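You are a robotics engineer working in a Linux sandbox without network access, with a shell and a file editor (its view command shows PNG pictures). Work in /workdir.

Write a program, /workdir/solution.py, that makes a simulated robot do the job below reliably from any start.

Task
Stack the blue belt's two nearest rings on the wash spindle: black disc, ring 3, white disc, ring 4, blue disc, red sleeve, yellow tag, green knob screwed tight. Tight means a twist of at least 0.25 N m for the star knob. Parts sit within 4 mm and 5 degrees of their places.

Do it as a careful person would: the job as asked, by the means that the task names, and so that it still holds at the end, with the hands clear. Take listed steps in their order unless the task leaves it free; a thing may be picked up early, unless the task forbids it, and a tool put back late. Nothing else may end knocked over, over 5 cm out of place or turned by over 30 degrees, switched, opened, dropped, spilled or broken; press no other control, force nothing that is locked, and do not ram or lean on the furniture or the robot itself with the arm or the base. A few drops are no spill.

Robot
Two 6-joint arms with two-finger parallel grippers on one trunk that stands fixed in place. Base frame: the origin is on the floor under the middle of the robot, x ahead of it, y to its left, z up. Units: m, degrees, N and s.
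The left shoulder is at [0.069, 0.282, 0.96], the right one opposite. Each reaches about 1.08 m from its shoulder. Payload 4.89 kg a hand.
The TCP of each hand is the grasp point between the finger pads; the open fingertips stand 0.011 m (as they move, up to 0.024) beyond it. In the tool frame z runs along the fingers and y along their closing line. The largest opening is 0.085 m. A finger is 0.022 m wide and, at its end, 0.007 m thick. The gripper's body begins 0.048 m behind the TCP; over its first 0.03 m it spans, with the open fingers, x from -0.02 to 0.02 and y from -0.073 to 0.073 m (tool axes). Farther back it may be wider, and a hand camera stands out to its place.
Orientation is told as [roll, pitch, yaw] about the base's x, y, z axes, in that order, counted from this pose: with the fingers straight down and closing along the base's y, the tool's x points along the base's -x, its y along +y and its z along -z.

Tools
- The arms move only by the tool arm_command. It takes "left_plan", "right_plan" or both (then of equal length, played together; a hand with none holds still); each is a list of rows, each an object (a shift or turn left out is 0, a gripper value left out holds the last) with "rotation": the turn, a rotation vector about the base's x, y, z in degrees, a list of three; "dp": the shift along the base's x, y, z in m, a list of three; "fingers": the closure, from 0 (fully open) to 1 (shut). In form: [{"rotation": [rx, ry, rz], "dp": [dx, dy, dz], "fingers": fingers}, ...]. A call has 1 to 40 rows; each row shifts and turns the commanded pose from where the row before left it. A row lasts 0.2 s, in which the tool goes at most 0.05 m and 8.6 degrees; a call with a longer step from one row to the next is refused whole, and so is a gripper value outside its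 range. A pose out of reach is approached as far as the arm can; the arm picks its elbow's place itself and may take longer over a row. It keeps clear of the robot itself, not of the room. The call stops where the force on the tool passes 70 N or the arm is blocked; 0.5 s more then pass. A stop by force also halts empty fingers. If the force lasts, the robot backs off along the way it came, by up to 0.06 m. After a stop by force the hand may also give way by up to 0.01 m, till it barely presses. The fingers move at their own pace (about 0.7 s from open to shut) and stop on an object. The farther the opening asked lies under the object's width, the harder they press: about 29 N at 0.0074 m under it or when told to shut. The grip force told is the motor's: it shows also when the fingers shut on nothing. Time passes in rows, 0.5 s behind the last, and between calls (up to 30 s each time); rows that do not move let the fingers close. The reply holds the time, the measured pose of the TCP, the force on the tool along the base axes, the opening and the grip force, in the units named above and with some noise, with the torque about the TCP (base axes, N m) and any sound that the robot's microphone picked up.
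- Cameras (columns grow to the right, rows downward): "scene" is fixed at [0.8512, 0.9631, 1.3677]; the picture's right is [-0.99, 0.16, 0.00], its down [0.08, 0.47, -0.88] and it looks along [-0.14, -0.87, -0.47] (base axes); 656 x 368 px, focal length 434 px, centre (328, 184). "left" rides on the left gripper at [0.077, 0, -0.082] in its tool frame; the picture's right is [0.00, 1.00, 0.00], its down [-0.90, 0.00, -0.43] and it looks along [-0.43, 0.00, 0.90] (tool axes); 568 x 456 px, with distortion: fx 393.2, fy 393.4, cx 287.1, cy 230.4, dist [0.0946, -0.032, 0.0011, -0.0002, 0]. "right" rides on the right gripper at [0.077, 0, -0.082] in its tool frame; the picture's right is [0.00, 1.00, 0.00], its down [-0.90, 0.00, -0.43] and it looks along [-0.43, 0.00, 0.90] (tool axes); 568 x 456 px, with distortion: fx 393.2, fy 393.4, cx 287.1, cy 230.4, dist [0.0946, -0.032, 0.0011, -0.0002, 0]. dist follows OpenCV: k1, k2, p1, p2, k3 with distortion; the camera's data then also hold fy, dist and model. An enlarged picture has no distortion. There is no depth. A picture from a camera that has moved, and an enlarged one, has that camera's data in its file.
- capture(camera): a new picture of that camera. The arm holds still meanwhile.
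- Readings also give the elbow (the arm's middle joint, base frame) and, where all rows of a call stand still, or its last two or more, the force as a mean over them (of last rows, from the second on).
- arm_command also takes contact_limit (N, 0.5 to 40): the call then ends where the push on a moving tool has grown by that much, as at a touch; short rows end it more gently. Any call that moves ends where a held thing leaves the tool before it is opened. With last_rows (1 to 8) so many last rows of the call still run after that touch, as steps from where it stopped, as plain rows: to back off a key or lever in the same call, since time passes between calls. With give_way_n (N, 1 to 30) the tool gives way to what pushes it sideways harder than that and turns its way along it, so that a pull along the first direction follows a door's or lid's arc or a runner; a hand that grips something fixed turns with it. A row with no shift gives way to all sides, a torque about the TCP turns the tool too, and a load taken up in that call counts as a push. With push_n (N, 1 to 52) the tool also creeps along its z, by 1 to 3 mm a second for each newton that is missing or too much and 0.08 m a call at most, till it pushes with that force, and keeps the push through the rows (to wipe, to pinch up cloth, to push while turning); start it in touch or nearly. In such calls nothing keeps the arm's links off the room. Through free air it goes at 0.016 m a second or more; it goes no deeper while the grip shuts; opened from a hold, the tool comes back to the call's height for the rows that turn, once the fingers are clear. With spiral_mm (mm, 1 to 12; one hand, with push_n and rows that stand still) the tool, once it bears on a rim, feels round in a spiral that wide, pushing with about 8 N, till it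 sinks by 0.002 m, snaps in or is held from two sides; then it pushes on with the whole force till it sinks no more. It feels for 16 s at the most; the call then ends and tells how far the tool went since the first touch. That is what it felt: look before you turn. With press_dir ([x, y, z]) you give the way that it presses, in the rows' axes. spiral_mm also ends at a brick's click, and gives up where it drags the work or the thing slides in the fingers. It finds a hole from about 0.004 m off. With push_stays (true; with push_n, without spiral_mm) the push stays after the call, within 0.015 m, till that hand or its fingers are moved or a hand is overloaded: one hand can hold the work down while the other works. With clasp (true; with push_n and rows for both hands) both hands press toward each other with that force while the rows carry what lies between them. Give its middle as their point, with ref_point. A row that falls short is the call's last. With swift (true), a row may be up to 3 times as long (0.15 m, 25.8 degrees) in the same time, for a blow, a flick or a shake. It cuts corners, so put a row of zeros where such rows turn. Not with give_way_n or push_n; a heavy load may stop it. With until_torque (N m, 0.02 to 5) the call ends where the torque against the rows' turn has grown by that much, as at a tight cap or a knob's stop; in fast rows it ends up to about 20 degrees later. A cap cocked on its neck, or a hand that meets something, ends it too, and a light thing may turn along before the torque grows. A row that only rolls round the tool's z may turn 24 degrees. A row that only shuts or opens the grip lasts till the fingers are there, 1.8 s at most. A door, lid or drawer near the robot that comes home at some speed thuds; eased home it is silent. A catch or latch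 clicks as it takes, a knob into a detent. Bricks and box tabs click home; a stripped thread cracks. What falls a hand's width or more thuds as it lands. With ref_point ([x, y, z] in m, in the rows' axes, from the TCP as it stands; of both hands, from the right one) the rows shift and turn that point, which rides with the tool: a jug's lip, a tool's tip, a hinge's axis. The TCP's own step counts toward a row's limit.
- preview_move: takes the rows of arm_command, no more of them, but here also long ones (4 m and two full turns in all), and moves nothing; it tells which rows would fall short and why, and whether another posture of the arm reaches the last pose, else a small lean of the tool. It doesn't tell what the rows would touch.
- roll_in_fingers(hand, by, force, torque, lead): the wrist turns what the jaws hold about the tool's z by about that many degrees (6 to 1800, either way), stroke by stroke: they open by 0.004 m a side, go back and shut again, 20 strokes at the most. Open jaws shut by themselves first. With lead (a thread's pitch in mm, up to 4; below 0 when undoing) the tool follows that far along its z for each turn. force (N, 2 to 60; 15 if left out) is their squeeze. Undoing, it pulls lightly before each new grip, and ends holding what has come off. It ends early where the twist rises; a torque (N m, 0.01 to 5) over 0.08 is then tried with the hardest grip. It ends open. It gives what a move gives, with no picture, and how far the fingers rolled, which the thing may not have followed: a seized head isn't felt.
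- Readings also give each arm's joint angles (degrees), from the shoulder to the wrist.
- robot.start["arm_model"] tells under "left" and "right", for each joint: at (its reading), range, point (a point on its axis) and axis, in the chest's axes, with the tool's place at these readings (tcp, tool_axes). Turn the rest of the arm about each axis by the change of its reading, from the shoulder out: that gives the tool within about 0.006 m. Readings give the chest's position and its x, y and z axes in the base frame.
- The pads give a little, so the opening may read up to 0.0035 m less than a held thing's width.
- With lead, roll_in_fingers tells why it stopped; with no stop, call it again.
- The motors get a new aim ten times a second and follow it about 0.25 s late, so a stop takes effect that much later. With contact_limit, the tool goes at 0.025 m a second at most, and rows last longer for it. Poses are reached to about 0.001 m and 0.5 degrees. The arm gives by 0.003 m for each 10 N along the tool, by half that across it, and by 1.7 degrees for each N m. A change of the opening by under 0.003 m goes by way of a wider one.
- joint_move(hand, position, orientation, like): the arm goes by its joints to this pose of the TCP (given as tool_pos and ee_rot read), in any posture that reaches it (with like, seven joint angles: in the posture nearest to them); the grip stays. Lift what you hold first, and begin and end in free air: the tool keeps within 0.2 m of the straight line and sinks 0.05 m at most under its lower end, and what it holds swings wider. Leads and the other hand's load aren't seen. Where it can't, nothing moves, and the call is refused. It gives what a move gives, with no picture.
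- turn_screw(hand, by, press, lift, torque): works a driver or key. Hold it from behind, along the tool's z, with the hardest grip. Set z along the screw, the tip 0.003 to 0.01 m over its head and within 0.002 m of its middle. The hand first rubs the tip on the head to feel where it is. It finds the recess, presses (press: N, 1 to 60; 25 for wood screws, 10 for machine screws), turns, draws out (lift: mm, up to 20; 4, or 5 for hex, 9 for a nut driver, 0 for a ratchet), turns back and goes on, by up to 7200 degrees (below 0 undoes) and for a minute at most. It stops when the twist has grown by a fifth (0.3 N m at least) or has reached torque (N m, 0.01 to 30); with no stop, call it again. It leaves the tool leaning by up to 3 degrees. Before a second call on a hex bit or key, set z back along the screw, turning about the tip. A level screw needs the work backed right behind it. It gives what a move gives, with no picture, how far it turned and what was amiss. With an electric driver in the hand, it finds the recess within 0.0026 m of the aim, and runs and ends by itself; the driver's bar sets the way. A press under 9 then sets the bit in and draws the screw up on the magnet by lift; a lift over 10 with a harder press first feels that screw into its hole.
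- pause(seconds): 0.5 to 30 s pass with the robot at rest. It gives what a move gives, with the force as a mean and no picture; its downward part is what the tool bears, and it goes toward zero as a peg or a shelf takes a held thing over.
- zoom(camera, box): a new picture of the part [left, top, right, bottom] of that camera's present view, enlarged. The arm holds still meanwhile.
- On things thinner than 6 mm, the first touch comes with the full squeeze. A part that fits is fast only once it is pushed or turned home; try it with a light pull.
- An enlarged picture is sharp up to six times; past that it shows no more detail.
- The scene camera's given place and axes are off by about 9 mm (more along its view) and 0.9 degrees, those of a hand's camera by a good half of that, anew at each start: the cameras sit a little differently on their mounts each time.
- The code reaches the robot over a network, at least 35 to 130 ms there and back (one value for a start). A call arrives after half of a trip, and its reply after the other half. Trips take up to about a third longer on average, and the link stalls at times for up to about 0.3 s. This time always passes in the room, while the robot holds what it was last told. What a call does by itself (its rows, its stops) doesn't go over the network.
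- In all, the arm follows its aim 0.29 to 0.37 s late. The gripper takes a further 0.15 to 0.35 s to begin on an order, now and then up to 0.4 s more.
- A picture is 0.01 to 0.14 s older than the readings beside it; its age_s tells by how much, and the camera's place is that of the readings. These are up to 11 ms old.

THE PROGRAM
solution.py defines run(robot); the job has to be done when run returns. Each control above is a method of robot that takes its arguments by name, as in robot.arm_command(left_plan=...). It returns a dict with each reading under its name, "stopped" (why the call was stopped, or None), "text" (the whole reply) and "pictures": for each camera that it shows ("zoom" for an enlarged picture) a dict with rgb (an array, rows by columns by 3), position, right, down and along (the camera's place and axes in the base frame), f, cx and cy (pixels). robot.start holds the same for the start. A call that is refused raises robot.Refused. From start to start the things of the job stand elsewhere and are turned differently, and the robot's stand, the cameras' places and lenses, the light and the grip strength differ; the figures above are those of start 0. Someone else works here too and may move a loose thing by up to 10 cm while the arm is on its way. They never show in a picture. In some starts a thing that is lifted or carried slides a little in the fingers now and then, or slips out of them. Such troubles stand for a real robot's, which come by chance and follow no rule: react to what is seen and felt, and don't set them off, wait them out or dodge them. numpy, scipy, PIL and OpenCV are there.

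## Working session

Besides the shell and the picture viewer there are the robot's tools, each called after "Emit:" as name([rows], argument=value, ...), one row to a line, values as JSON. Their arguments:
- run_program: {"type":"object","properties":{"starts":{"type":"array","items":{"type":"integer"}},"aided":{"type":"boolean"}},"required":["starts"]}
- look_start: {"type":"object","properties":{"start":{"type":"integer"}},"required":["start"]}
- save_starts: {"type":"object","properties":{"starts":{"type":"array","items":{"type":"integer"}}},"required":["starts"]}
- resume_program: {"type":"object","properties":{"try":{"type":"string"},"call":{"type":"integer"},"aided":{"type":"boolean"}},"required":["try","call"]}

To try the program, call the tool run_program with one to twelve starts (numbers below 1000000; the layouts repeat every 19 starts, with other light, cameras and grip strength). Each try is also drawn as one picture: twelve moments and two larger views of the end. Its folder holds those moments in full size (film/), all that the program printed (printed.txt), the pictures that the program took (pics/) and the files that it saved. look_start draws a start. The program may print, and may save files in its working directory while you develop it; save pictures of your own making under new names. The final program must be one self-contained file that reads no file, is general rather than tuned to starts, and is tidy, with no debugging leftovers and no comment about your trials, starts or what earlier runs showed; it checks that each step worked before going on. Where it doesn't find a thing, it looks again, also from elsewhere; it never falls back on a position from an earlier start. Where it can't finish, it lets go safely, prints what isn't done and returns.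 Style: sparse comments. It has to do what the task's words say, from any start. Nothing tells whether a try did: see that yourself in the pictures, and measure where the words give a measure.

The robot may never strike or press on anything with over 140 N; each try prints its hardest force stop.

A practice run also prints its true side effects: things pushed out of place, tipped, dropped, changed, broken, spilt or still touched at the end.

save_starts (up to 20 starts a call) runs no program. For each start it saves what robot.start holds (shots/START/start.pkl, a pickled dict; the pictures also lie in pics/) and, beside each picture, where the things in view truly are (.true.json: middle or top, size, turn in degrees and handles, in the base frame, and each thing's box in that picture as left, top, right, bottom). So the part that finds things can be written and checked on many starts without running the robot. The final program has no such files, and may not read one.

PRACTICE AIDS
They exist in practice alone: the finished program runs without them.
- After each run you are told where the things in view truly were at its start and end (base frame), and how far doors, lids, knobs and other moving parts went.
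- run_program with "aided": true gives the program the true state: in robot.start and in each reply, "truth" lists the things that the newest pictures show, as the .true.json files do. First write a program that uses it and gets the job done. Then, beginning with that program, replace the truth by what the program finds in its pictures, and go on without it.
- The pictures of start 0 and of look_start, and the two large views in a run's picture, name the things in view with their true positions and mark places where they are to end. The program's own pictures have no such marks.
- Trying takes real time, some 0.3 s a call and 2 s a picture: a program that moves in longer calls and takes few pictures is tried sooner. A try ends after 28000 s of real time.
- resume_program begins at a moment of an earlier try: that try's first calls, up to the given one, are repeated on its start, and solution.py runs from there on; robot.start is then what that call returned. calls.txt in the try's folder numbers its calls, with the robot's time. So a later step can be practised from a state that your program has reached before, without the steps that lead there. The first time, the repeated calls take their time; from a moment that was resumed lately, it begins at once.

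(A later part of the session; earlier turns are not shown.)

Emit:
run_program(starts=[18,17,8,7,1,2,4,12], aided=true)

```text
start 18: the program ran to its end; ended at 870 s after 327 calls; force stops 0; side effects: none; picture: runs/015_start18/film.png
truly, at the start (base frame, m): wash spindle middle [0.803, -0.171, 0.874], turned 142.0 degrees; black disc middle [0.621, -0.096, 0.809], turned 29.0 degrees; white disc middle [0.697, 0.016, 0.815], turned 53.0 degrees; blue disc middle [0.67, 0.161, 0.816], turned -119.0 degrees; red sleeve middle [0.543, 0.159, 0.81], turned 141.0 degrees; yellow lot tag middle [0.552, 0.092, 0.805], turned 94.0 degrees; steel ring middle [0.826, -0.336, 0.893], turned -41.0 degrees; steel ring middle [1.026, -0.328, 0.893], turned -57.0 degrees; star knob middle [0.637, 0.307, 0.811], turned 113.0 degrees; steel ring middle [0.809, 0.243, 0.818], turned -90.0 degrees; bench scale tare button middle [0.774, 0.365, 0.819], slid to -0.0 (shut 0.0, open 0.002)
truly, at the end (base frame, m): wash spindle middle [0.802, -0.172, 0.874], turned 140.0 degrees; black disc middle [0.802, -0.172, 0.829], turned 17.0 degrees; white disc middle [0.803, -0.172, 0.855], turned 36.0 degrees; blue disc middle [0.802, -0.172, 0.888], turned -145.0 degrees; red sleeve middle [0.803, -0.172, 0.914], turned 117.0 degrees; yellow lot tag middle [0.803, -0.172, 0.929], turned 60.0 degrees; steel ring middle [0.802, -0.171, 0.839], turned -1.0 degrees; steel ring middle [0.803, -0.171, 0.871], turned -34.0 degrees; star knob middle [0.802, -0.172, 0.945], turned 20.0 degrees
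truly, parts that move: bench scale tare button slides from 0 (shut) to 2 (open) mm: -0 at the start, -0 to -0 on the way, -0 at the end; gauge block drawer slides from 0 (shut) to 360 (open) mm: 0 at the start, 0 to 0 on the way, 0 at the end; demagnetiser pulse button slides from 0 (shut) to 4 (open) mm: -0 at the start, -0 to -0 on the way, -0 at the end; gauge platen slides from 0 (shut) to 55 (open) mm: -0 at the start, -0 to -0 on the way, -0 at the end; ramp roller turns from 0 (shut) to 360 (open) degrees: 0 at the start, 0 to 0 on the way, 0 at the end; ramp roller turns from 0 (shut) to 360 (open) degrees: 0 at the start, 0 to 0 on the way, 0 at the end; ramp roller turns from 0 (shut) to 360 (open) degrees: 0 at the start, 0 to 0 on the way, 0 at the end; ramp roller turns from 0 (shut) to 360 (open) degrees: 0 at the start, 0 to 0 on the way, 0 at the end
230 Trying again: stopped in row 10 (left hand): the held thing left the tool; the commanded pose is now the measu
327 All parts are stacked and the knob is tight.

start 17: the program ran to its end; ended at 789 s after 280 calls; force stops 0; side effects: none; picture: runs/015_start17/film.png
truly, at the start (base frame, m): wash spindle middle [0.74, -0.242, 0.874], turned 32.0 degrees; black disc middle [0.651, -0.106, 0.809], turned -112.0 degrees; white disc middle [0.79, -0.089, 0.815], turned 110.0 degrees; blue disc middle [0.684, 0.148, 0.816], turned -60.0 degrees; red sleeve middle [0.814, 0.125, 0.81], turned 126.0 degrees; yellow lot tag middle [0.68, 0.299, 0.805], turned -106.0 degrees; steel ring middle [0.961, -0.339, 0.893], turned 2.0 degrees; steel ring middle [1.11, -0.384, 0.893], turned 5.0 degrees; star knob middle [0.798, 0.302, 0.811], turned -169.0 degrees; bench scale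 tare button middle [0.874, 0.315, 0.819], slid to -0.0 (shut 0.0, open 0.002); steel ring middle [0.909, 0.193, 0.818], turned -90.0 degrees; gauge block drawer middle [0.753, 0.28, 0.687], slid to 0.0 (shut 0.0, open 0.36); bench scale middle [0.96, 0.37, 0.809], turned -90.0 degrees; steel ring middle [1.002, 0.193, 0.818], turned -39.0 degrees; parts tray middle [0.955, 0.1, 0.809], turned -90.0 degrees
truly, at the end (base frame, m): wash spindle middle [0.74, -0.242, 0.874], turned 32.0 degrees; white disc middle [0.74, -0.242, 0.855], turned 95.0 degrees; blue disc middle [0.74, -0.242, 0.888], turned -95.0 degrees; red sleeve middle [0.739, -0.242, 0.914], turned 62.0 degrees; yellow lot tag middle [0.74, -0.242, 0.929], turned -147.0 degrees; steel ring middle [0.74, -0.242, 0.839], turned 7.0 degrees; steel ring middle [0.741, -0.242, 0.871], turned 55.0 degrees; star knob middle [0.74, -0.242, 0.945], turned 101.0 degrees
truly, parts that move: bench scale tare button slides from 0 (shut) to 2 (open) mm: -0 at the start, -0 to -0 on the way, -0 at the end; gauge block drawer slides from 0 (shut) to 360 (open) mm: 0 at the start, 0 to 0 on the way, 0 at the end; height gauge zero button slides from 0 (shut) to 4 (open) mm: -0 at the start, -0 to -0 on the way, -0 at the end; demagnetiser pulse button slides from 0 (shut) to 4 (open) mm: -0 at the start, -0 to -0 on the way, -0 at the end; ramp roller turns from 0 (shut) to 360 (open) degrees: 0 at the start, 0 to 0 on the way, 0 at the end; ramp roller turns from 0 (shut) to 360 (open) degrees: 0 at the start, 0 to 0 on the way, 0 at the end; ramp roller turns from 0 (shut) to 360 (open) degrees: 0 at the start, 0 to 0 on the way, 0 at the end; ramp roller turns from 0 (shut) to 360 (open) degrees: 0 at the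 start, 0 to 0 on the way, 0 at the end
280 All parts are stacked and the knob is tight.

start 8: the program ran to its end; ended at 847 s after 313 calls; force stops 0; side effects: none; picture: runs/015_start8/film.png
truly, at the start (base frame, m): wash spindle middle [0.678, -0.097, 0.874], turned 76.0 degrees; black disc middle [0.51, -0.017, 0.809], turned -85.0 degrees; white disc middle [0.585, 0.103, 0.815], turned -80.0 degrees; blue disc middle [0.557, 0.225, 0.816], turned -74.0 degrees; red sleeve middle [0.602, 0.381, 0.81], turned 13.0 degrees; yellow lot tag middle [0.467, 0.301, 0.805], turned -177.0 degrees; steel ring middle [0.807, -0.26, 0.893], turned -20.0 degrees; steel ring middle [0.913, -0.262, 0.893], turned -65.0 degrees; star knob middle [0.643, 0.279, 0.811], turned 116.0 degrees; bench scale tare button middle [0.724, 0.415, 0.819], slid to -0.0 (shut 0.0, open 0.002); steel ring middle [0.759, 0.293, 0.818], turned -90.0 degrees
truly, at the end (base frame, m): wash spindle middle [0.678, -0.097, 0.874], turned 76.0 degrees; black disc middle [0.678, -0.097, 0.829], turned -79.0 degrees; white disc middle [0.678, -0.097, 0.855], turned -95.0 degrees; blue disc middle [0.678, -0.097, 0.888], turned -100.0 degrees; red sleeve middle [0.677, -0.097, 0.914], turned -23.0 degrees; yellow lot tag middle [0.678, -0.097, 0.929], turned 157.0 degrees; steel ring middle [0.678, -0.096, 0.839], turned -5.0 degrees; steel ring middle [0.678, -0.096, 0.871], turned -51.0 degrees; star knob middle [0.678, -0.097, 0.945], turned 48.0 degrees
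truly, parts that move: bench scale tare button slides from 0 (shut) to 2 (open) mm: -0 at the start, -0 to -0 on the way, -0 at the end; gauge block drawer slides from 0 (shut) to 360 (open) mm: 0 at the start, 0 to 0 on the way, 0 at the end; demagnetiser pulse button slides from 0 (shut) to 4 (open) mm: -0 at the start, -0 to -0 on the way, -0 at the end; height gauge zero button slides from 0 (shut) to 4 (open) mm: -0 at the start, -0 to -0 on the way, -0 at the end; demagnetiser switch turns from 0 (shut) to 60 (open) degrees: 0 at the start, 0 to 0 on the way, 0 at the end
162 Trying again: stopped in row 5 (right hand): the held thing left the tool; the commanded pose is now the measu
313 All parts are stacked and the knob is tight.

start 7: the program ran to its end; ended at 764 s after 271 calls; force stops 0; side effects: none; picture: runs/015_start7/film.png
truly, at the start (base frame, m): wash spindle middle [0.614, -0.048, 0.874], turned -45.0 degrees; black disc middle [0.586, 0.156, 0.809], turned 57.0 degrees; white disc middle [0.77, 0.047, 0.815], turned -84.0 degrees; blue disc middle [0.655, 0.27, 0.816], turned -114.0 degrees; red sleeve middle [0.496, 0.164, 0.81], turned -20.0 degrees; yellow lot tag middle [0.56, 0.328, 0.805], turned 83.0 degrees; steel ring middle [0.851, -0.203, 0.893], turned -20.0 degrees; steel ring middle [0.977, -0.205, 0.893], turned -68.0 degrees; star knob middle [0.581, 0.401, 0.811], turned 12.0 degrees; bench scale tare button middle [0.774, 0.465, 0.819], slid to -0.0 (shut 0.0, open 0.002); steel ring middle [0.809, 0.343, 0.818], turned -90.0 degrees; bench scale middle [0.86, 0.52, 0.809], turned -90.0 degrees; steel ring middle [0.902, 0.343, 0.818], turned -39.0 degrees; gauge block drawer middle [0.653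, 0.43, 0.687], slid to 0.0 (shut 0.0, open 0.36); parts tray middle [0.855, 0.25, 0.809], turned -90.0 degrees; steel ring middle [0.902, 0.25, 0.818], turned -22.0 degrees
truly, at the end (base frame, m): wash spindle middle [0.652, -0.087, 0.874], turned -46.0 degrees; black disc middle [0.652, -0.087, 0.829], turned 36.0 degrees; white disc middle [0.652, -0.087, 0.855], turned -89.0 degrees; blue disc middle [0.651, -0.087, 0.888], turned -139.0 degrees; red sleeve middle [0.652, -0.087, 0.914], turned -46.0 degrees; yellow lot tag middle [0.652, -0.087, 0.929], turned 49.0 degrees; steel ring middle [0.652, -0.087, 0.839], turned -10.0 degrees; steel ring middle [0.652, -0.087, 0.871], turned -57.0 degrees; star knob middle [0.652, -0.087, 0.945], turned -68.0 degrees
truly, parts that move: bench scale tare button slides from 0 (shut) to 2 (open) mm: -0 at the start, -0 to -0 on the way, -0 at the end; gauge block drawer slides from 0 (shut) to 360 (open) mm: 0 at the start, 0 to 0 on the way, 0 at the end; demagnetiser pulse button slides from 0 (shut) to 4 (open) mm: -0 at the start, -0 to -0 on the way, -0 at the end; demagnetiser switch turns from 0 (shut) to 60 (open) degrees: 0 at the start, 0 to 0 on the way, 0 at the end
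271 All parts are stacked and the knob is tight.

start 1: the program ran to its end; ended at 768 s after 263 calls; force stops 0; side effects: none; picture: runs/015_start1/film.png
truly, at the start (base frame, m): wash spindle middle [0.666, -0.019, 0.874], turned 170.0 degrees; black disc middle [0.491, 0.167, 0.809], turned -22.0 degrees; white disc middle [0.635, 0.144, 0.815], turned -82.0 degrees; blue disc middle [0.628, 0.322, 0.816], turned -95.0 degrees; red sleeve middle [0.602, 0.487, 0.81], turned 148.0 degrees; yellow lot tag middle [0.518, 0.418, 0.805], turned 68.0 degrees; steel ring middle [0.797, -0.151, 0.893], turned -19.0 degrees; steel ring middle [0.904, -0.163, 0.893], turned -69.0 degrees; star knob middle [0.539, 0.261, 0.811], turned -78.0 degrees; steel ring middle [0.759, 0.393, 0.818], turned -90.0 degrees; bench scale tare button middle [0.724, 0.515, 0.819], slid to -0.0 (shut 0.0, open 0.002); parts tray middle [0.805, 0.3, 0.809], turned -90.0 degrees; steel ring middle [0.852, 0.3, 0.818], turned -22.0 degrees; steel ring middle [0.852, 0.393, 0.818], turned -39.0 degrees; bench scale middle [0.81, 0.57, 0.809], turned -90.0 degrees; demagnetiser pulse button middle [0.968, 0.368, 0.856], slid to -0.0 (shut 0.0, open 0.004)
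truly, at the end (base frame, m): wash spindle middle [0.666, -0.019, 0.874], turned 170.0 degrees; white disc middle [0.666, -0.019, 0.855], turned -92.0 degrees; blue disc middle [0.666, -0.019, 0.888], turned -121.0 degrees; red sleeve middle [0.666, -0.02, 0.914], turned 97.0 degrees; yellow lot tag middle [0.667, -0.019, 0.929], turned 33.0 degrees; steel ring middle [0.665, -0.02, 0.839], turned -4.0 degrees; steel ring middle [0.666, -0.019, 0.871], turned -54.0 degrees; star knob middle [0.666, -0.019, 0.945], turned -142.0 degrees
truly, parts that move: bench scale tare button slides from 0 (shut) to 2 (open) mm: -0 at the start, -0 to -0 on the way, -0 at the end; demagnetiser pulse button slides from 0 (shut) to 4 (open) mm: -0 at the start, -0 to -0 on the way, -0 at the end; gauge block drawer slides from 0 (shut) to 360 (open) mm: 0 at the start, 0 to 0 on the way, 0 at the end; gauge platen slides from 0 (shut) to 55 (open) mm: -0 at the start, -0 to -0 on the way, -0 at the end
263 All parts are stacked and the knob is tight.

start 2: the program ran to its end; ended at 738 s after 269 calls; force stops 0; side effects: none; picture: runs/015_start2/film.png
truly, at the start (base frame, m): wash spindle middle [0.717, -0.145, 0.874], turned 43.0 degrees; black disc middle [0.69, 0.084, 0.809], turned -142.0 degrees; white disc middle [0.805, -0.007, 0.815], turned -15.0 degrees; blue disc middle [0.734, 0.216, 0.816], turned -123.0 degrees; red sleeve middle [0.597, 0.332, 0.81], turned -170.0 degrees; yellow lot tag middle [0.606, 0.223, 0.805], turned -92.0 degrees; steel ring middle [0.901, -0.257, 0.893], turned -18.0 degrees; steel ring middle [0.995, -0.261, 0.893], turned -65.0 degrees; star knob middle [0.693, 0.349, 0.811], turned 105.0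 degrees; bench scale tare button middle [0.824, 0.415, 0.819], slid to -0.0 (shut 0.0, open 0.002); steel ring middle [0.859, 0.293, 0.818], turned -90.0 degrees; bench scale middle [0.91, 0.47, 0.809], turned -90.0 degrees; steel ring middle [0.952, 0.293, 0.818], turned -39.0 degrees; parts tray middle [0.905, 0.2, 0.809], turned -90.0 degrees; steel ring middle [0.952, 0.2, 0.818], turned -22.0 degrees
truly, at the end (base frame, m): wash spindle middle [0.717, -0.145, 0.874], turned 43.0 degrees; white disc middle [0.717, -0.146, 0.855], turned -25.0 degrees; blue disc middle [0.717, -0.146, 0.888], turned -154.0 degrees; red sleeve middle [0.716, -0.145, 0.914], turned 144.0 degrees; yellow lot tag middle [0.717, -0.146, 0.929], turned -122.0 degrees; steel ring middle [0.717, -0.145, 0.839], turned -3.0 degrees; steel ring middle [0.717, -0.144, 0.871], turned -60.0 degrees; star knob middle [0.717, -0.145, 0.945], turned 32.0 degrees
truly, parts that move: bench scale tare button slides from 0 (shut) to 2 (open) mm: -0 at the start, -0 to -0 on the way, -0 at the end; gauge block drawer slides from 0 (shut) to 360 (open) mm: 0 at the start, 0 to 0 on the way, 0 at the end; demagnetiser pulse button slides from 0 (shut) to 4 (open) mm: -0 at the start, -0 to -0 on the way, -0 at the end; demagnetiser switch turns from 0 (shut) to 60 (open) degrees: 0 at the start, 0 to 0 on the way, 0 at the end
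269 All parts are stacked and the knob is tight.

start 4: the program ran to its end; ended at 817 s after 310 calls; force stops 0; side effects: none; picture: runs/015_start4/film.png
truly, at the start (base frame, m): wash spindle middle [0.583, -0.071, 0.874], turned 62.0 degrees; black disc middle [0.506, 0.135, 0.809], turned -36.0 degrees; white disc middle [0.578, 0.255, 0.815], turned 8.0 degrees; blue disc middle [0.621, 0.416, 0.816], turned -179.0 degrees; red sleeve middle [0.52, 0.35, 0.81], turned -179.0 degrees; yellow lot tag middle [0.63, 0.125, 0.805], turned 170.0 degrees; steel ring middle [0.799, -0.208, 0.893], turned -16.0 degrees; steel ring middle [0.983, -0.174, 0.893], turned -60.0 degrees; star knob middle [0.482, 0.265, 0.811], turned 78.0 degrees; bench scale tare button middle [0.724, 0.465, 0.819], slid to -0.0 (shut 0.0, open 0.002); steel ring middle [0.759, 0.343, 0.818], turned -90.0 degrees; steel ring middle [0.852, 0.343, 0.818], turned -39.0 degrees; bench scale middle [0.81, 0.52, 0.809], turned -90.0 degrees; parts tray middle [0.805, 0.25, 0.809], turned -90.0 degrees; steel ring middle [0.852, 0.25, 0.818], turned -22.0 degrees; demagnetiser pulse button middle [0.968, 0.318, 0.856], slid to -0.0 (shut 0.0, open 0.004)
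truly, at the end (base frame, m): wash spindle middle [0.584, -0.071, 0.874], turned 62.0 degrees; black disc middle [0.584, -0.072, 0.829], turned -56.0 degrees; white disc middle [0.584, -0.071, 0.855], turned -12.0 degrees; blue disc middle [0.584, -0.072, 0.888], turned 133.0 degrees; red sleeve middle [0.583, -0.071, 0.914], turned 131.0 degrees; yellow lot tag middle [0.584, -0.072, 0.929], turned 160.0 degrees; steel ring middle [0.584, -0.073, 0.839], turned 7.0 degrees; steel ring middle [0.583, -0.071, 0.871], turned -49.0 degrees; star knob middle [0.584, -0.071, 0.945], turned 29.0 degrees
truly, parts that move: bench scale tare button slides from 0 (shut) to 2 (open) mm: -0 at the start, -0 to -0 on the way, -0 at the end; demagnetiser pulse button slides from 0 (shut) to 4 (open) mm: -0 at the start, -0 to -0 on the way, -0 at the end; gauge block drawer slides from 0 (shut) to 360 (open) mm: 0 at the start, 0 to 0 on the way, 0 at the end; gauge platen slides from 0 (shut) to 55 (open) mm: -0 at the start, -0 to -0 on the way, -0 at the end; demagnetiser switch turns from 0 (shut) to 60 (open) degrees: 0 at the start, 0 to 0 on the way, 0 at the end
88 Trying again: stopped in row 9 (right hand): the held thing left the tool; the commanded pose is now the measu
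266 Trying again: stopped in row 10 (left hand): the held thing left the tool; the commanded pose is now the measu
310 All parts are stacked and the knob is tight.

start 12: the program ran to its end; ended at 814 s after 300 calls; force stops 0; side effects: none; picture: runs/015_start12/film.png
truly, at the start (base frame, m): wash spindle middle [0.633, -0.136, 0.874], turned -131.0 degrees; black disc middle [0.51, 0.035, 0.809], turned -102.0 degrees; white disc middle [0.6, 0.152, 0.815], turned -108.0 degrees; blue disc middle [0.501, 0.345, 0.816], turned -82.0 degrees; red sleeve middle [0.609, 0.064, 0.81], turned 8.0 degrees; yellow lot tag middle [0.477, 0.132, 0.805], turned 31.0 degrees; steel ring middle [0.823, -0.308, 0.893], turned -21.0 degrees; steel ring middle [1.014, -0.31, 0.893], turned -159.0 degrees; star knob middle [0.612, -0.003, 0.811], turned -149.0 degrees; steel ring middle [0.759, 0.243, 0.818], turned -90.0 degrees; bench scale tare button middle [0.724, 0.365, 0.819], slid to -0.0 (shut 0.0, open 0.002); parts tray middle [0.805, 0.15, 0.809], turned -90.0 degrees; steel ring middle [0.852, 0.243, 0.818], turned -39.0 degrees; steel ring middle [0.852, 0.15, 0.818], turned -22.0 degrees; gauge block drawer middle [0.603, 0.33, 0.687], slid to 0.0 (shut 0.0, open 0.36); bench scale middle [0.81, 0.42, 0.809], turned -90.0 degrees
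truly, at the end (base frame, m): wash spindle middle [0.632, -0.135, 0.874], turned -131.0 degrees; black disc middle [0.633, -0.135, 0.829], turned -109.0 degrees; white disc middle [0.633, -0.135, 0.855], turned -133.0 degrees; blue disc middle [0.632, -0.135, 0.888], turned -137.0 degrees; red sleeve middle [0.632, -0.135, 0.914], turned -8.0 degrees; yellow lot tag middle [0.632, -0.135, 0.929], turned 1.0 degrees; steel ring middle [0.632, -0.135, 0.839], turned -6.0 degrees; steel ring middle [0.633, -0.134, 0.871], turned -148.0 degrees; star knob middle [0.632, -0.135, 0.945], turned 168.0 degrees
truly, parts that move: bench scale tare button slides from 0 (shut) to 2 (open) mm: -0 at the start, -0 to -0 on the way, -0 at the end; gauge block drawer slides from 0 (shut) to 360 (open) mm: 0 at the start, 0 to 0 on the way, 0 at the end; gauge platen slides from 0 (shut) to 55 (open) mm: -0 at the start, -0 to -0 on the way, -0 at the end; ramp roller turns from 0 (shut) to 360 (open) degrees: 0 at the start, 0 to 0 on the way, 0 at the end; ramp roller turns from 0 (shut) to 360 (open) degrees: 0 at the start, 0 to 0 on the way, 0 at the end; ramp roller turns from 0 (shut) to 360 (open) degrees: 0 at the start, 0 to 0 on the way, 0 at the end; ramp roller turns from 0 (shut) to 360 (open) degrees: 0 at the start, 0 to 0 on the way, 0 at the end; ramp roller turns from 0 (shut) to 360 (open) degrees: 0 at the start, 0 to 0 on the way, 0 at the end
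151 Trying again: stopped in row 14 (right hand): the held thing left the tool; the commanded pose is now the meas
300 All parts are stacked and the knob is tight.
```

```bash
cd /workdir; ls; ls runs | tail -20; wc -l src/*.py dev/*.py; cat dev/build.sh
```

```text
dev
layouts.txt
pics
runs
shots
solution.py
src
start0
007_start2
008_start1
009_start0
010_start13
010_start18
011_start0
012_start10
012_start13
012_start18
012_start3
013_start13
014_start13
015_start1
015_start12
015_start17
015_start18
015_start2
015_start4
015_start7
015_start8
   182 src/a_shapes.py
   221 src/b_vision.py
   152 src/c_arm.py
    70 src/d_reading.py
   131 src/e_cell.py
   187 src/f_survey.py
   296 src/g_job.py
    31 dev/base.py
    91 dev/collect.py
    26 dev/gripview.py
    38 dev/hook.py
    57 dev/kin.py
    14 dev/m1.py
    36 dev/m2.py
    11 dev/m3.py
    41 dev/m4.py
    13 dev/m5.py
     9 dev/mont.py
    55 dev/off.py
    23 dev/rims.py
    21 dev/t1.py
    17 dev/t10.py
    16 dev/t11.py
    17 dev/t12.py
     4 dev/t13.py
     7 dev/t14.py
    16 dev/t2.py
    15 dev/t3.py
     8 dev/t5.py
    11 dev/t6.py
     6 dev/t7.py
    25 dev/t8.py
     7 dev/t9.py
    29 dev/vis0.py
    17 dev/x1.py
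    38 dev/x2.py
  1938 total
#!/bin/bash
# build.sh [extra dev files...]
cd /workdir; python3 - "$@" <<'P'
import glob,sys
s='\n\n'.join(open(f).read() for f in sorted(glob.glob('src/[a-y]_*.py')))
for f in sys.argv[1:]: s+=open(f).read()
compile(s,'solution.py','exec'); open('solution.py','w').write(s)
P
```

```bash
cd /workdir; cat src/a_shapes.py src/b_vision.py
```

```text
"""Stacks discs, rings, sleeve and tag on the wash spindle and screws the star knob tight."""
from contextlib import suppress
from functools import lru_cache
from itertools import combinations, product

import cv2
import numpy as np
from scipy.optimize import least_squares
from scipy.spatial.transform import Rotation

MM = 0.001
UP = np.array([0.0, 0.0, 1.0])
FINGERS_DOWN = np.diag([-1.0, 1.0, -1.0])
STILL = {"dp": [0, 0, 0]}
FULL_OPENING = 0.085
CAMERA_PLACE = np.array([0.077, 0.0, -0.082])
CAMERA_AXIS = np.array([-0.43, 0.0, 0.903])
USUAL_BENCH_HEIGHT = 0.8
BELT_HEIGHT = 80 * MM
SPINDLE_HEIGHT = 149 * MM
SHOULDER_HEIGHT = 128 * MM
PLATE = np.array([59.7, 44.7, 19.3]) * MM


class Retry(Exception):
    """A step failed in a way that another attempt may mend."""


class GiveUp(Exception):
    """The job cannot be finished."""


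def unit(v):
    return v / np.linalg.norm(v, axis=-1, keepdims=True)


def turn(rotvec):
    return Rotation.from_rotvec(rotvec).as_matrix()


def rotvec(matrix):
    return Rotation.from_matrix(matrix).as_rotvec()


def spin(degrees):
    c, s = np.cos(np.radians(degrees)), np.sin(np.radians(degrees))
    return np.array([[c, -s, 0], [s, c, 0], [0, 0, 1]])


def attitude(yaw, tilt):
    """Tool axes. A positive tilt raises the camera's side; the fingers then point to yaw + 180."""
    return spin(yaw) @ turn([0, np.radians(tilt), 0]) @ FINGERS_DOWN


def apart(a, b):
    return float(np.hypot(a[0] - b[0], a[1] - b[1]))


def slant(axis):
    return float(np.degrees(np.arccos(np.clip(axis[2], -1, 1))))


def circle(radius, z, count):
    a = np.linspace(0, 2 * np.pi, count, endpoint=False)
    return (np.c_[radius * np.cos(a), radius * np.sin(a), np.full(count, z)],
            np.c_[-np.sin(a), np.cos(a), np.zeros(count)])


def plate_outline(count):
    along = np.linspace(-0.95, 0.95, count)
    points, tangents = [], []
    for axis, side in product((0, 1), (-1, 1)):
        edge = np.tile([side, side, 1.0], (count, 1))
        edge[:, axis] = along
        points.append(edge * PLATE)
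        tangents.append(np.tile(np.eye(3)[axis], (count, 1)))
    return np.vstack(points), np.vstack(tangents)


class Shape:
    """A turned part in mm: visible rims (r, z) and solid walls (r, z0, z1, bore)."""

    def __init__(self, rims, walls, colour=None, width=0, finger_height=0, tilts=None, plate=False):
        self.rims, self.walls = np.array(rims) * MM, np.array(walls) * MM
        self.colour, self.tilts, self.plate = colour, tilts, plate
        self.width, self.finger_height = width * MM, finger_height * MM
        self.span = min(self.width + 16 * MM, FULL_OPENING)
        self.radius, self.height = self.walls[:, 0].max(), self.walls[:, 2].max()

    def hides(self, points, eye):
        ray = eye - points
        rise = np.where(abs(ray[:, 2]) < 1e-6, 1e-6, ray[:, 2])
        nearest = -(points * ray)[:, :2].sum(1) / ((ray[:, :2] ** 2).sum(1) + 1e-12)
        hidden = np.zeros(len(points), bool)
        for radius, low, high, bore in self.walls:
            ends = (np.array([[low + 0.4 * MM], [high - 0.4 * MM]]) - points[:, 2]) / rise
            t0, t1 = np.maximum(ends.min(0), 0), ends.max(0)
            r0, r1, least = (np.linalg.norm((points + ray * t[:, None])[:, :2], axis=1)
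                             for t in (t0, t1, np.clip(nearest, t0, np.maximum(t0, t1))))
            hidden |= (t1 > t0) & (least < radius - 0.5 * MM) & (np.maximum(r0, r1) > bore + 0.5 * MM)
        return hidden

    def edges(self, eye):
        """Points and tangents of the edges seen from eye, in the part's own axes."""
        curves = [circle(r, z, int(24 + r * 1400)) for r, z in self.rims]
        for radius, low, high, _ in self.walls:
            if high - low > 15 * MM and np.hypot(*eye[:2]) > 1.5 * radius:
                z = np.arange(low + 2 * MM, high - MM, 3 * MM)
                for side in (-1, 1):
                    a = np.arctan2(eye[1], eye[0]) + side * np.arccos(radius / np.hypot(*eye[:2]))
                    curves.append((np.outer(z, UP) + [radius * np.cos(a), radius * np.sin(a), 0],
                                   np.tile(UP, (len(z), 1))))
        if self.plate:
            curves.append(plate_outline(30))
        points, tangents = map(np.vstack, zip(*curves))
        seen = ~self.hides(points, eye)
        return points[seen], tangents[seen]

    def hull(self):
        return np.vstack([circle(r, z, 20)[0] for r, low, high, _ in self.walls for z in (low, high)])


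# The hand's possible tilts and their merits. Low on the spindle only a tilted hand clears the shaft.
TILTED = {45: 0, 40: -0.3, 50: -0.3, 55: -0.6, 35: -0.7}
ANY_TILT = {45: 0, 0: -0.5}
RING = Shape([(40, 25.7), (38, 26), (40, 0.3)], [(40, 0, 26, 29)], "steel", 80, 7, TILTED)
SHAPES = {
    "black disc": Shape([(8.5, 18), (25.2, 18), (28, 15.2), (35, 6), (35, 0), (8.4, 0)],
                        [(35, 0, 6, 8.4), (28, 6, 15, 8.4), (25, 15, 18, 8.4)], "black", 56, 7.3, TILTED),
    "ring 3": RING,
    "white disc": Shape([(10.5, 30), (8.4, 28), (25.2, 30), (28, 27.2), (35, 18), (35, 12), (8.4, 2)],
                        [(28, 0, 12, 8.4), (35, 12, 18, 8.4), (28, 18, 27, 8.4), (25, 27, 30, 10.5)],
                        "white", 56, 19.3, TILTED),
    "ring 4": RING,
    "blue disc": Shape([(8.5, 32), (19.3, 32), (35, 18), (35, 12), (8.5, 2)],
                       [(28, 0, 12, 8.4), (35, 12, 18, 8.4), (20, 18, 31.5, 8.4)], "blue", 40, 20, ANY_TILT),
    "red sleeve": Shape([(10, 20), (8.4, 18.5), (13.9, 20), (13.9, 0), (8.4, 1.5)],
                        [(14, 0, 20, 8.4)], "red", 28, 4, ANY_TILT),
    "yellow tag": Shape([(8.4, 10), (23.9, 10), (23.9, 0), (8.4, 0)], [(24, 0, 10, 8.4)], "yellow", 48, 1.8, ANY_TILT),
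    "green knob": Shape([(5.3, 22), (17.4, 22), (19.8, 10)], [(20, 0, 10, 5), (17.4, 10, 22, 5)], "green", 39.5, 5, {0: 0}),
}
SEATS = dict(zip(SHAPES, np.array([20, 26, 40, 58, 72, 104, 124, 134]) * MM))
RINGS = ("ring 3", "ring 4")
KNOB = "green knob"
BENCH_PARTS = [name for name in SHAPES if name not in RINGS]


@lru_cache(None)
def spindle_shape(stacked=()):
    rims = [(4, 149), (5, 147.6), (7.9, 127.5), (8, 20)]
    walls = [(7.9, 20, 127.5, 0), (4.9, 127.5, 148, 0)]
    for name in stacked:
        seat = SEATS[name] / MM
        rims += [(r, z + seat) for r, z in SHAPES[name].rims / MM if r > 12]
        walls += [(r, low + seat, high + seat, bore) for r, low, high, bore in SHAPES[name].walls / MM]
    return Shape(rims, walls, plate=True)


def fingertip(opening):
    """How far the fingertips stand beyond the TCP; the linkage carries them forward as they shut."""
    return 0.011 + 0.93 * (np.sqrt(0.057 ** 2 - (opening / 2 - 0.0047) ** 2) - 0.0427)


def finger_boxes(opening):
    y, z = opening / 2, fingertip(opening)
    boxes = [((-0.011, y, z - 0.038), (0.011, y + 0.0075, z)),
             ((-0.011, y + 0.007, z - 0.04), (0.011, y + 0.015, z - 0.007)),
             ((-0.016, y + 0.001, z - 0.058), (0.016, y + 0.031, z - 0.038))]
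    return [np.array(box) * [1, side, 1] for box in boxes for side in (-1, 1)]


@lru_cache(None)
def hand_balls(opening_mm):
    """The hand as balls (x, y, z, radius) in tool axes; the fingers' have no radius."""
    balls = []
    for low, high in finger_boxes(opening_mm * MM):
        balls += [(*p, 0) for p in product(*(np.linspace(a, b, int(abs(b - a) / 0.011) + 2) for a, b in zip(low, high)))]
    balls += [(0, y, z, 0.018) for y in np.linspace(-0.056, 0.056, 9) for z in (-0.064, -0.085)]
    balls += [(-0.042, y, z, 0.015) for y in (-0.008, 0.008) for z in (-0.094, -0.112)]
    balls += [(0.082, 0, -0.1, 0.019), (0.055, 0, -0.116, 0.01), (0, 0, -0.125, 0.042), (0, 0, -0.16, 0.042)]
    balls += [(0, 0, z, 0.05) for z in (-0.2, -0.242, -0.27)]
    return np.array(balls)
class View:
    """A hand camera's picture; its pose follows the arm's present estimate of the camera's mount."""

    def __init__(self, picture, arm):
        self.arm, self.rgb = arm, picture["rgb"]
        self.tool_pos, self.tool_rot, self.opening = arm.pos, arm.rot, arm.opening
        self.given_pos = np.array(picture["position"], float)
        self.given_rot = turn(rotvec(np.column_stack([picture[k] for k in ("right", "down", "along")])))
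        self.focal = np.array([picture["f"], picture.get("fy", picture["f"])])
        self.centre = np.array([picture["cx"], picture["cy"]])
        self.distortion = picture.get("dist", np.zeros(5))
        self.image = cv2.GaussianBlur(np.sqrt(self.rgb.astype(np.float32) / 255 + 0.01), (0, 0), 0.7)
        self.mask_fingers()

    def pose(self, mount=None):
        mount = self.arm.mount if mount is None else mount
        return self.given_pos + self.given_rot @ mount[:3], self.given_rot @ turn(mount[3:])

    def project(self, points, mount=None):
        pos, rot = self.pose(mount)
        q = (points - pos) @ rot
        depth = np.maximum(q[..., 2], 0.005)
        x, y = np.clip(q[..., 0] / depth, -1.3, 1.3), np.clip(q[..., 1] / depth, -1.1, 1.1)
        k1, k2, p1, p2, k3 = self.distortion
        r2 = x * x + y * y
        k = 1 + r2 * (k1 + r2 * (k2 + r2 * k3))
        return np.stack([x * k + 2 * p1 * x * y + p2 * (r2 + 2 * x * x),
                         y * k + p1 * (r2 + 2 * y * y) + 2 * p2 * x * y], -1) * self.focal + self.centre

    def mask_fingers(self):
        self.free = np.zeros(self.rgb.shape[:2], np.uint8)
        self.free[3:-3, 3:-3] = 1
        for low, high in finger_boxes(self.opening):
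            corners = np.array(list(product(*zip(low, high))))
            self.mask(self.tool_pos + corners @ self.tool_rot.T, 3 if self.arm.calibrated else 25)

    def mask(self, points, margin):
        outline = cv2.convexHull(self.project(points).round().astype(np.int32))
        cv2.fillConvexPoly(self.free, outline, 0)
        cv2.polylines(self.free, [outline], True, 0, 2 * margin)

    def sample(self, pixels, image=None):
        grid = pixels.astype(np.float32).reshape(len(pixels), -1, 2)
        values = cv2.remap(self.image if image is None else image, grid, None, cv2.INTER_LINEAR)
        return values.reshape(pixels.shape[:-1] + values.shape[2:])

    def sees(self, points):
        return self.sample(self.project(points), self.free) > 0

    def covers(self, shape, pos):
        return self.sees(pos + shape.hull()).mean()

    def pixel_size(self, point):
        pos, rot = self.pose()
        return max((point - pos) @ rot[:, 2], 0.05) / self.focal[0]

    def colour(self, points):
        points = points[self.sees(points)]
        if len(points) < 6:
            return None
        return np.median(self.sample(self.project(points), self.rgb), axis=0) + 4.0

    def flatten(self, centre, half, step):
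        """The level square round centre as if seen from above: pixels to sample and their x, y."""
        offsets = np.arange(-round(half / step), round(half / step) + 1) * step
        x, y = np.meshgrid(centre[0] + offsets, centre[1] + offsets)
        return self.project(np.dstack([x, y, np.full_like(x, centre[2])])), x, y


def edge_field(view, centre, half, step):
    """Edge strength on a level plane as cosine and sine of twice the edge's direction."""
    pixels, x, y = view.flatten(centre, half, step)
    blur = 0.5 * step / view.pixel_size(centre)
    image = cv2.GaussianBlur(view.image, (0, 0), blur) if blur > 0.7 else view.image
    flat = view.sample(pixels, image)
    gx, gy = cv2.Sobel(flat, -1, 1, 0, scale=0.125), cv2.Sobel(flat, -1, 0, 1, scale=0.125)
    power = (gx * gx + gy * gy).sum(2) + 1e-10
    weight = view.sample(pixels, view.free) / (np.sqrt(power) * (np.sqrt(power) + 0.02))
    return ((gx * gx - gy * gy).sum(2) * weight, (2 * gx * gy).sum(2) * weight), x, y


def correlate(field, points, tangents, step):
    reach = int(abs(points[:, :2]).max() / step) + 3
    cells = (points[:, :2] / step).round().astype(int) + reach
    total = 0
    for part, weight in zip(field, (tangents[:, 1] ** 2 - tangents[:, 0] ** 2, -2 * tangents[:, 0] * tangents[:, 1])):
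        kernel = np.zeros((2 * reach + 1,) * 2, np.float32)
        np.add.at(kernel, (cells[:, 1], cells[:, 0]), weight / len(points))
        total = total + cv2.filter2D(part, -1, kernel, borderType=cv2.BORDER_CONSTANT)
    return total


def scan(view, shape, centre, reach, count=1, yaws=range(0, 180, 4)):
    """The best places (score, position, axes) for an upright shape within reach of centre."""
    step = 1.4 * MM if reach > 0.05 else max(0.6 * MM, view.pixel_size(centre))
    if shape.plate:
        field, x, y = edge_field(view, centre + UP * PLATE[2], reach + 0.08, step)
        points, tangents = plate_outline(100)
        score, yaw = np.full(x.shape, -1.0), np.zeros(x.shape)
        for angle in yaws:
            trial = correlate(field, points @ spin(angle).T, tangents @ spin(angle).T, step)
            yaw[trial > score] = angle
            score = np.maximum(score, trial)
    else:
        rims = [(r, z) for r, z in shape.rims if z > 3 * MM]
        score = 0
        for r, z in rims:
            field, x, y = edge_field(view, centre + UP * z, reach + shape.radius + 3 * MM, step)
            score = score + correlate(field, *circle(r, 0, 240), step) / len(rims)
        yaw = np.zeros(x.shape)
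    score[np.maximum(abs(x - centre[0]), abs(y - centre[1])) > reach] = -1
    found = []
    for _ in range(count):
        best = np.unravel_index(score.argmax(), score.shape)
        found.append((score[best], np.array([x[best], y[best], centre[2]]), spin(yaw[best])))
        score[np.hypot(x - x[best], y - y[best]) < 0.02] = -1
    return found


def trace(view, points, tangents, width):
    """For each model point the nearest strong edge across it: pixel, normal, offset and strength."""
    pixels = view.project(points)
    along = unit(view.project(points + 1e-4 * tangents) - pixels + 1e-9)
    normal = along[:, ::-1] * [1, -1]
    offsets = np.arange(-width - 1, width + 1.01, 0.5)
    line = pixels[:, None] + normal[:, None] * offsets[:, None]
    profile = sum(view.sample(line + along[:, None] * k) for k in (-1, 0, 1)) / 3
    slope = np.linalg.norm(profile[:, 2:] - profile[:, :-2], axis=2)
    before, here, after, offsets = slope[:, :-2], slope[:, 1:-1], slope[:, 2:], offsets[2:-2]
    peaks = here * ((here >= before) & (here >= after))
    i = np.argmax(peaks / (peaks + 0.03) * np.exp(-0.5 * (offsets / width) ** 2), axis=1)
    k = np.arange(len(i))
    bend = np.minimum(before[k, i] - 2 * here[k, i] + after[k, i], -1e-6)
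    offset = offsets[i] + 0.25 * np.clip((before[k, i] - after[k, i]) / bend, -1, 1)
    return pixels, normal, offset, peaks[k, i]


class Sight:
    """A fitted pose; support is the share of the expected edges that the picture bears out."""

    def __init__(self, pos, rot, support=0.0):
        self.pos, self.rot, self.support = pos, rot, support


def fit(view, shape, pos, rot, slack, basis=np.eye(3), widths=(3, 2, 2, 1.5, 1.5)):
    """Fits the shape's edges. slack: how far it may shift (mm) along and turn (degrees) about basis."""
    sigma = np.r_[np.array(slack[:3]) * MM, np.radians(slack[3:])] + 1e-7
    origin = pos + rot[:, 2] * (0 if shape.plate else shape.height / 2)
    delta = np.zeros(6)

    def posed(d):
        twist = turn(basis @ d[3:])
        return origin + basis @ d[:3] + twist @ (pos - origin), twist @ rot

    for width in widths:
        p, r = posed(delta)
        local, tangents = shape.edges((view.pose()[0] - p) @ r)
        seen = view.sees(p + local @ r.T)
        if seen.sum() < 30:
            return Sight(pos, rot)
        local, tangents = local[seen], tangents[seen]
        pixels, normal, offset, strength = trace(view, p + local @ r.T, tangents @ r.T, width)
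        moved = [posed(delta + 1e-5 * e) for e in np.eye(6)]
        jacobian = np.column_stack([((view.project(q + local @ s.T) - pixels) * normal).sum(1) for q, s in moved]) / 1e-5
        change = np.zeros(6)
        for _ in range(4):
            weight = strength / (strength + 0.02) / (1 + ((offset - jacobian @ change) / (0.3 * width)) ** 2) ** 2
            change = np.linalg.solve(jacobian.T * weight @ jacobian + np.diag(sigma ** -2),
                                     jacobian.T @ (weight * offset) - delta / sigma ** 2)
        delta += change
    tolerance = max(0.7, 0.35 * MM / view.pixel_size(pos))
    borne = (abs(offset - jacobian @ change) < tolerance) & (strength > 0.012)
    overexposed = ~borne & (view.sample(pixels, view.rgb).min(1) > 245)
    return Sight(*posed(delta), borne.sum() / max(len(borne) - overexposed.sum(), 0.5 * len(seen)))


def colour_name(rgb):
    hue, saturation, _ = cv2.cvtColor(np.float32([[rgb / rgb.max()]]), cv2.COLOR_RGB2HSV)[0, 0]
    if saturation < 0.24:
        return "grey"
    return "red" if hue < 25 or hue > 320 else "yellow" if hue < 85 else "green" if hue < 175 else "blue"


def colour_matches(view, shape, sight):
    radius, _, top, bore = shape.walls[-1]
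    face = view.colour(sight.pos + circle((radius + bore) / 2 + MM, top, 40)[0] @ sight.rot.T)
    around = view.colour(np.vstack([sight.pos + circle(shape.radius + d, 0, 40)[0] for d in (0.012, 0.022)]))
    if face is None or around is None:
        return False
    if shape.colour in ("black", "white"):
        return colour_name(face / around) == "grey" and (face.sum() > around.sum()) == (shape.colour == "white")
    if shape.colour == "steel":
        return colour_name(face) in ("grey", "blue", "yellow") and face.min() > 0.55 * face.max()
    return colour_name(face / around if colour_name(around) == "grey" else face) == shape.colour


def find(view, shape, centre, reach, yaws=range(0, 180, 4)):
    """All upright things of this shape within reach of centre, the best first."""
    height = 0.3 if view.arm.calibrated else 10
    slack = (5, 5, height, 0, 0, 3 if shape.plate else 0)
    sights = []
    for score, pos, rot in scan(view, shape, centre, reach, 5 if reach > 0.05 else 1, yaws):
        if score > 0.1:
            sight = fit(view, shape, pos, rot, slack)
            if sight.support > 0.45 and (shape.plate or colour_matches(view, shape, sight)):
                sights.append(sight)
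    return sorted(sights, key=lambda s: -s.support)


def find_again(view, shape, known):
    """The thing at or close to its known pose, or None."""
    starts = [(known.pos, known.rot), scan(view, shape, known.pos, 0.01, 1, yaws_near(known.rot, 6))[0][1:]]
    slack = (5, 5, 0.3, 0, 0, 3 if shape.plate else 0)
    sight = max((fit(view, shape, *start, slack, widths=(5, 3, 2, 2, 1.5, 1.5)) for start in starts),
                key=lambda s: s.support)
    sight.pos = np.r_[sight.pos[:2], known.pos[2]]
    return sight if sight.support > 0.34 else None


def yaws_near(rot, spread):
    return np.degrees(np.arctan2(rot[1, 0], rot[0, 0])) + np.arange(-spread, spread + 1, 2)
```

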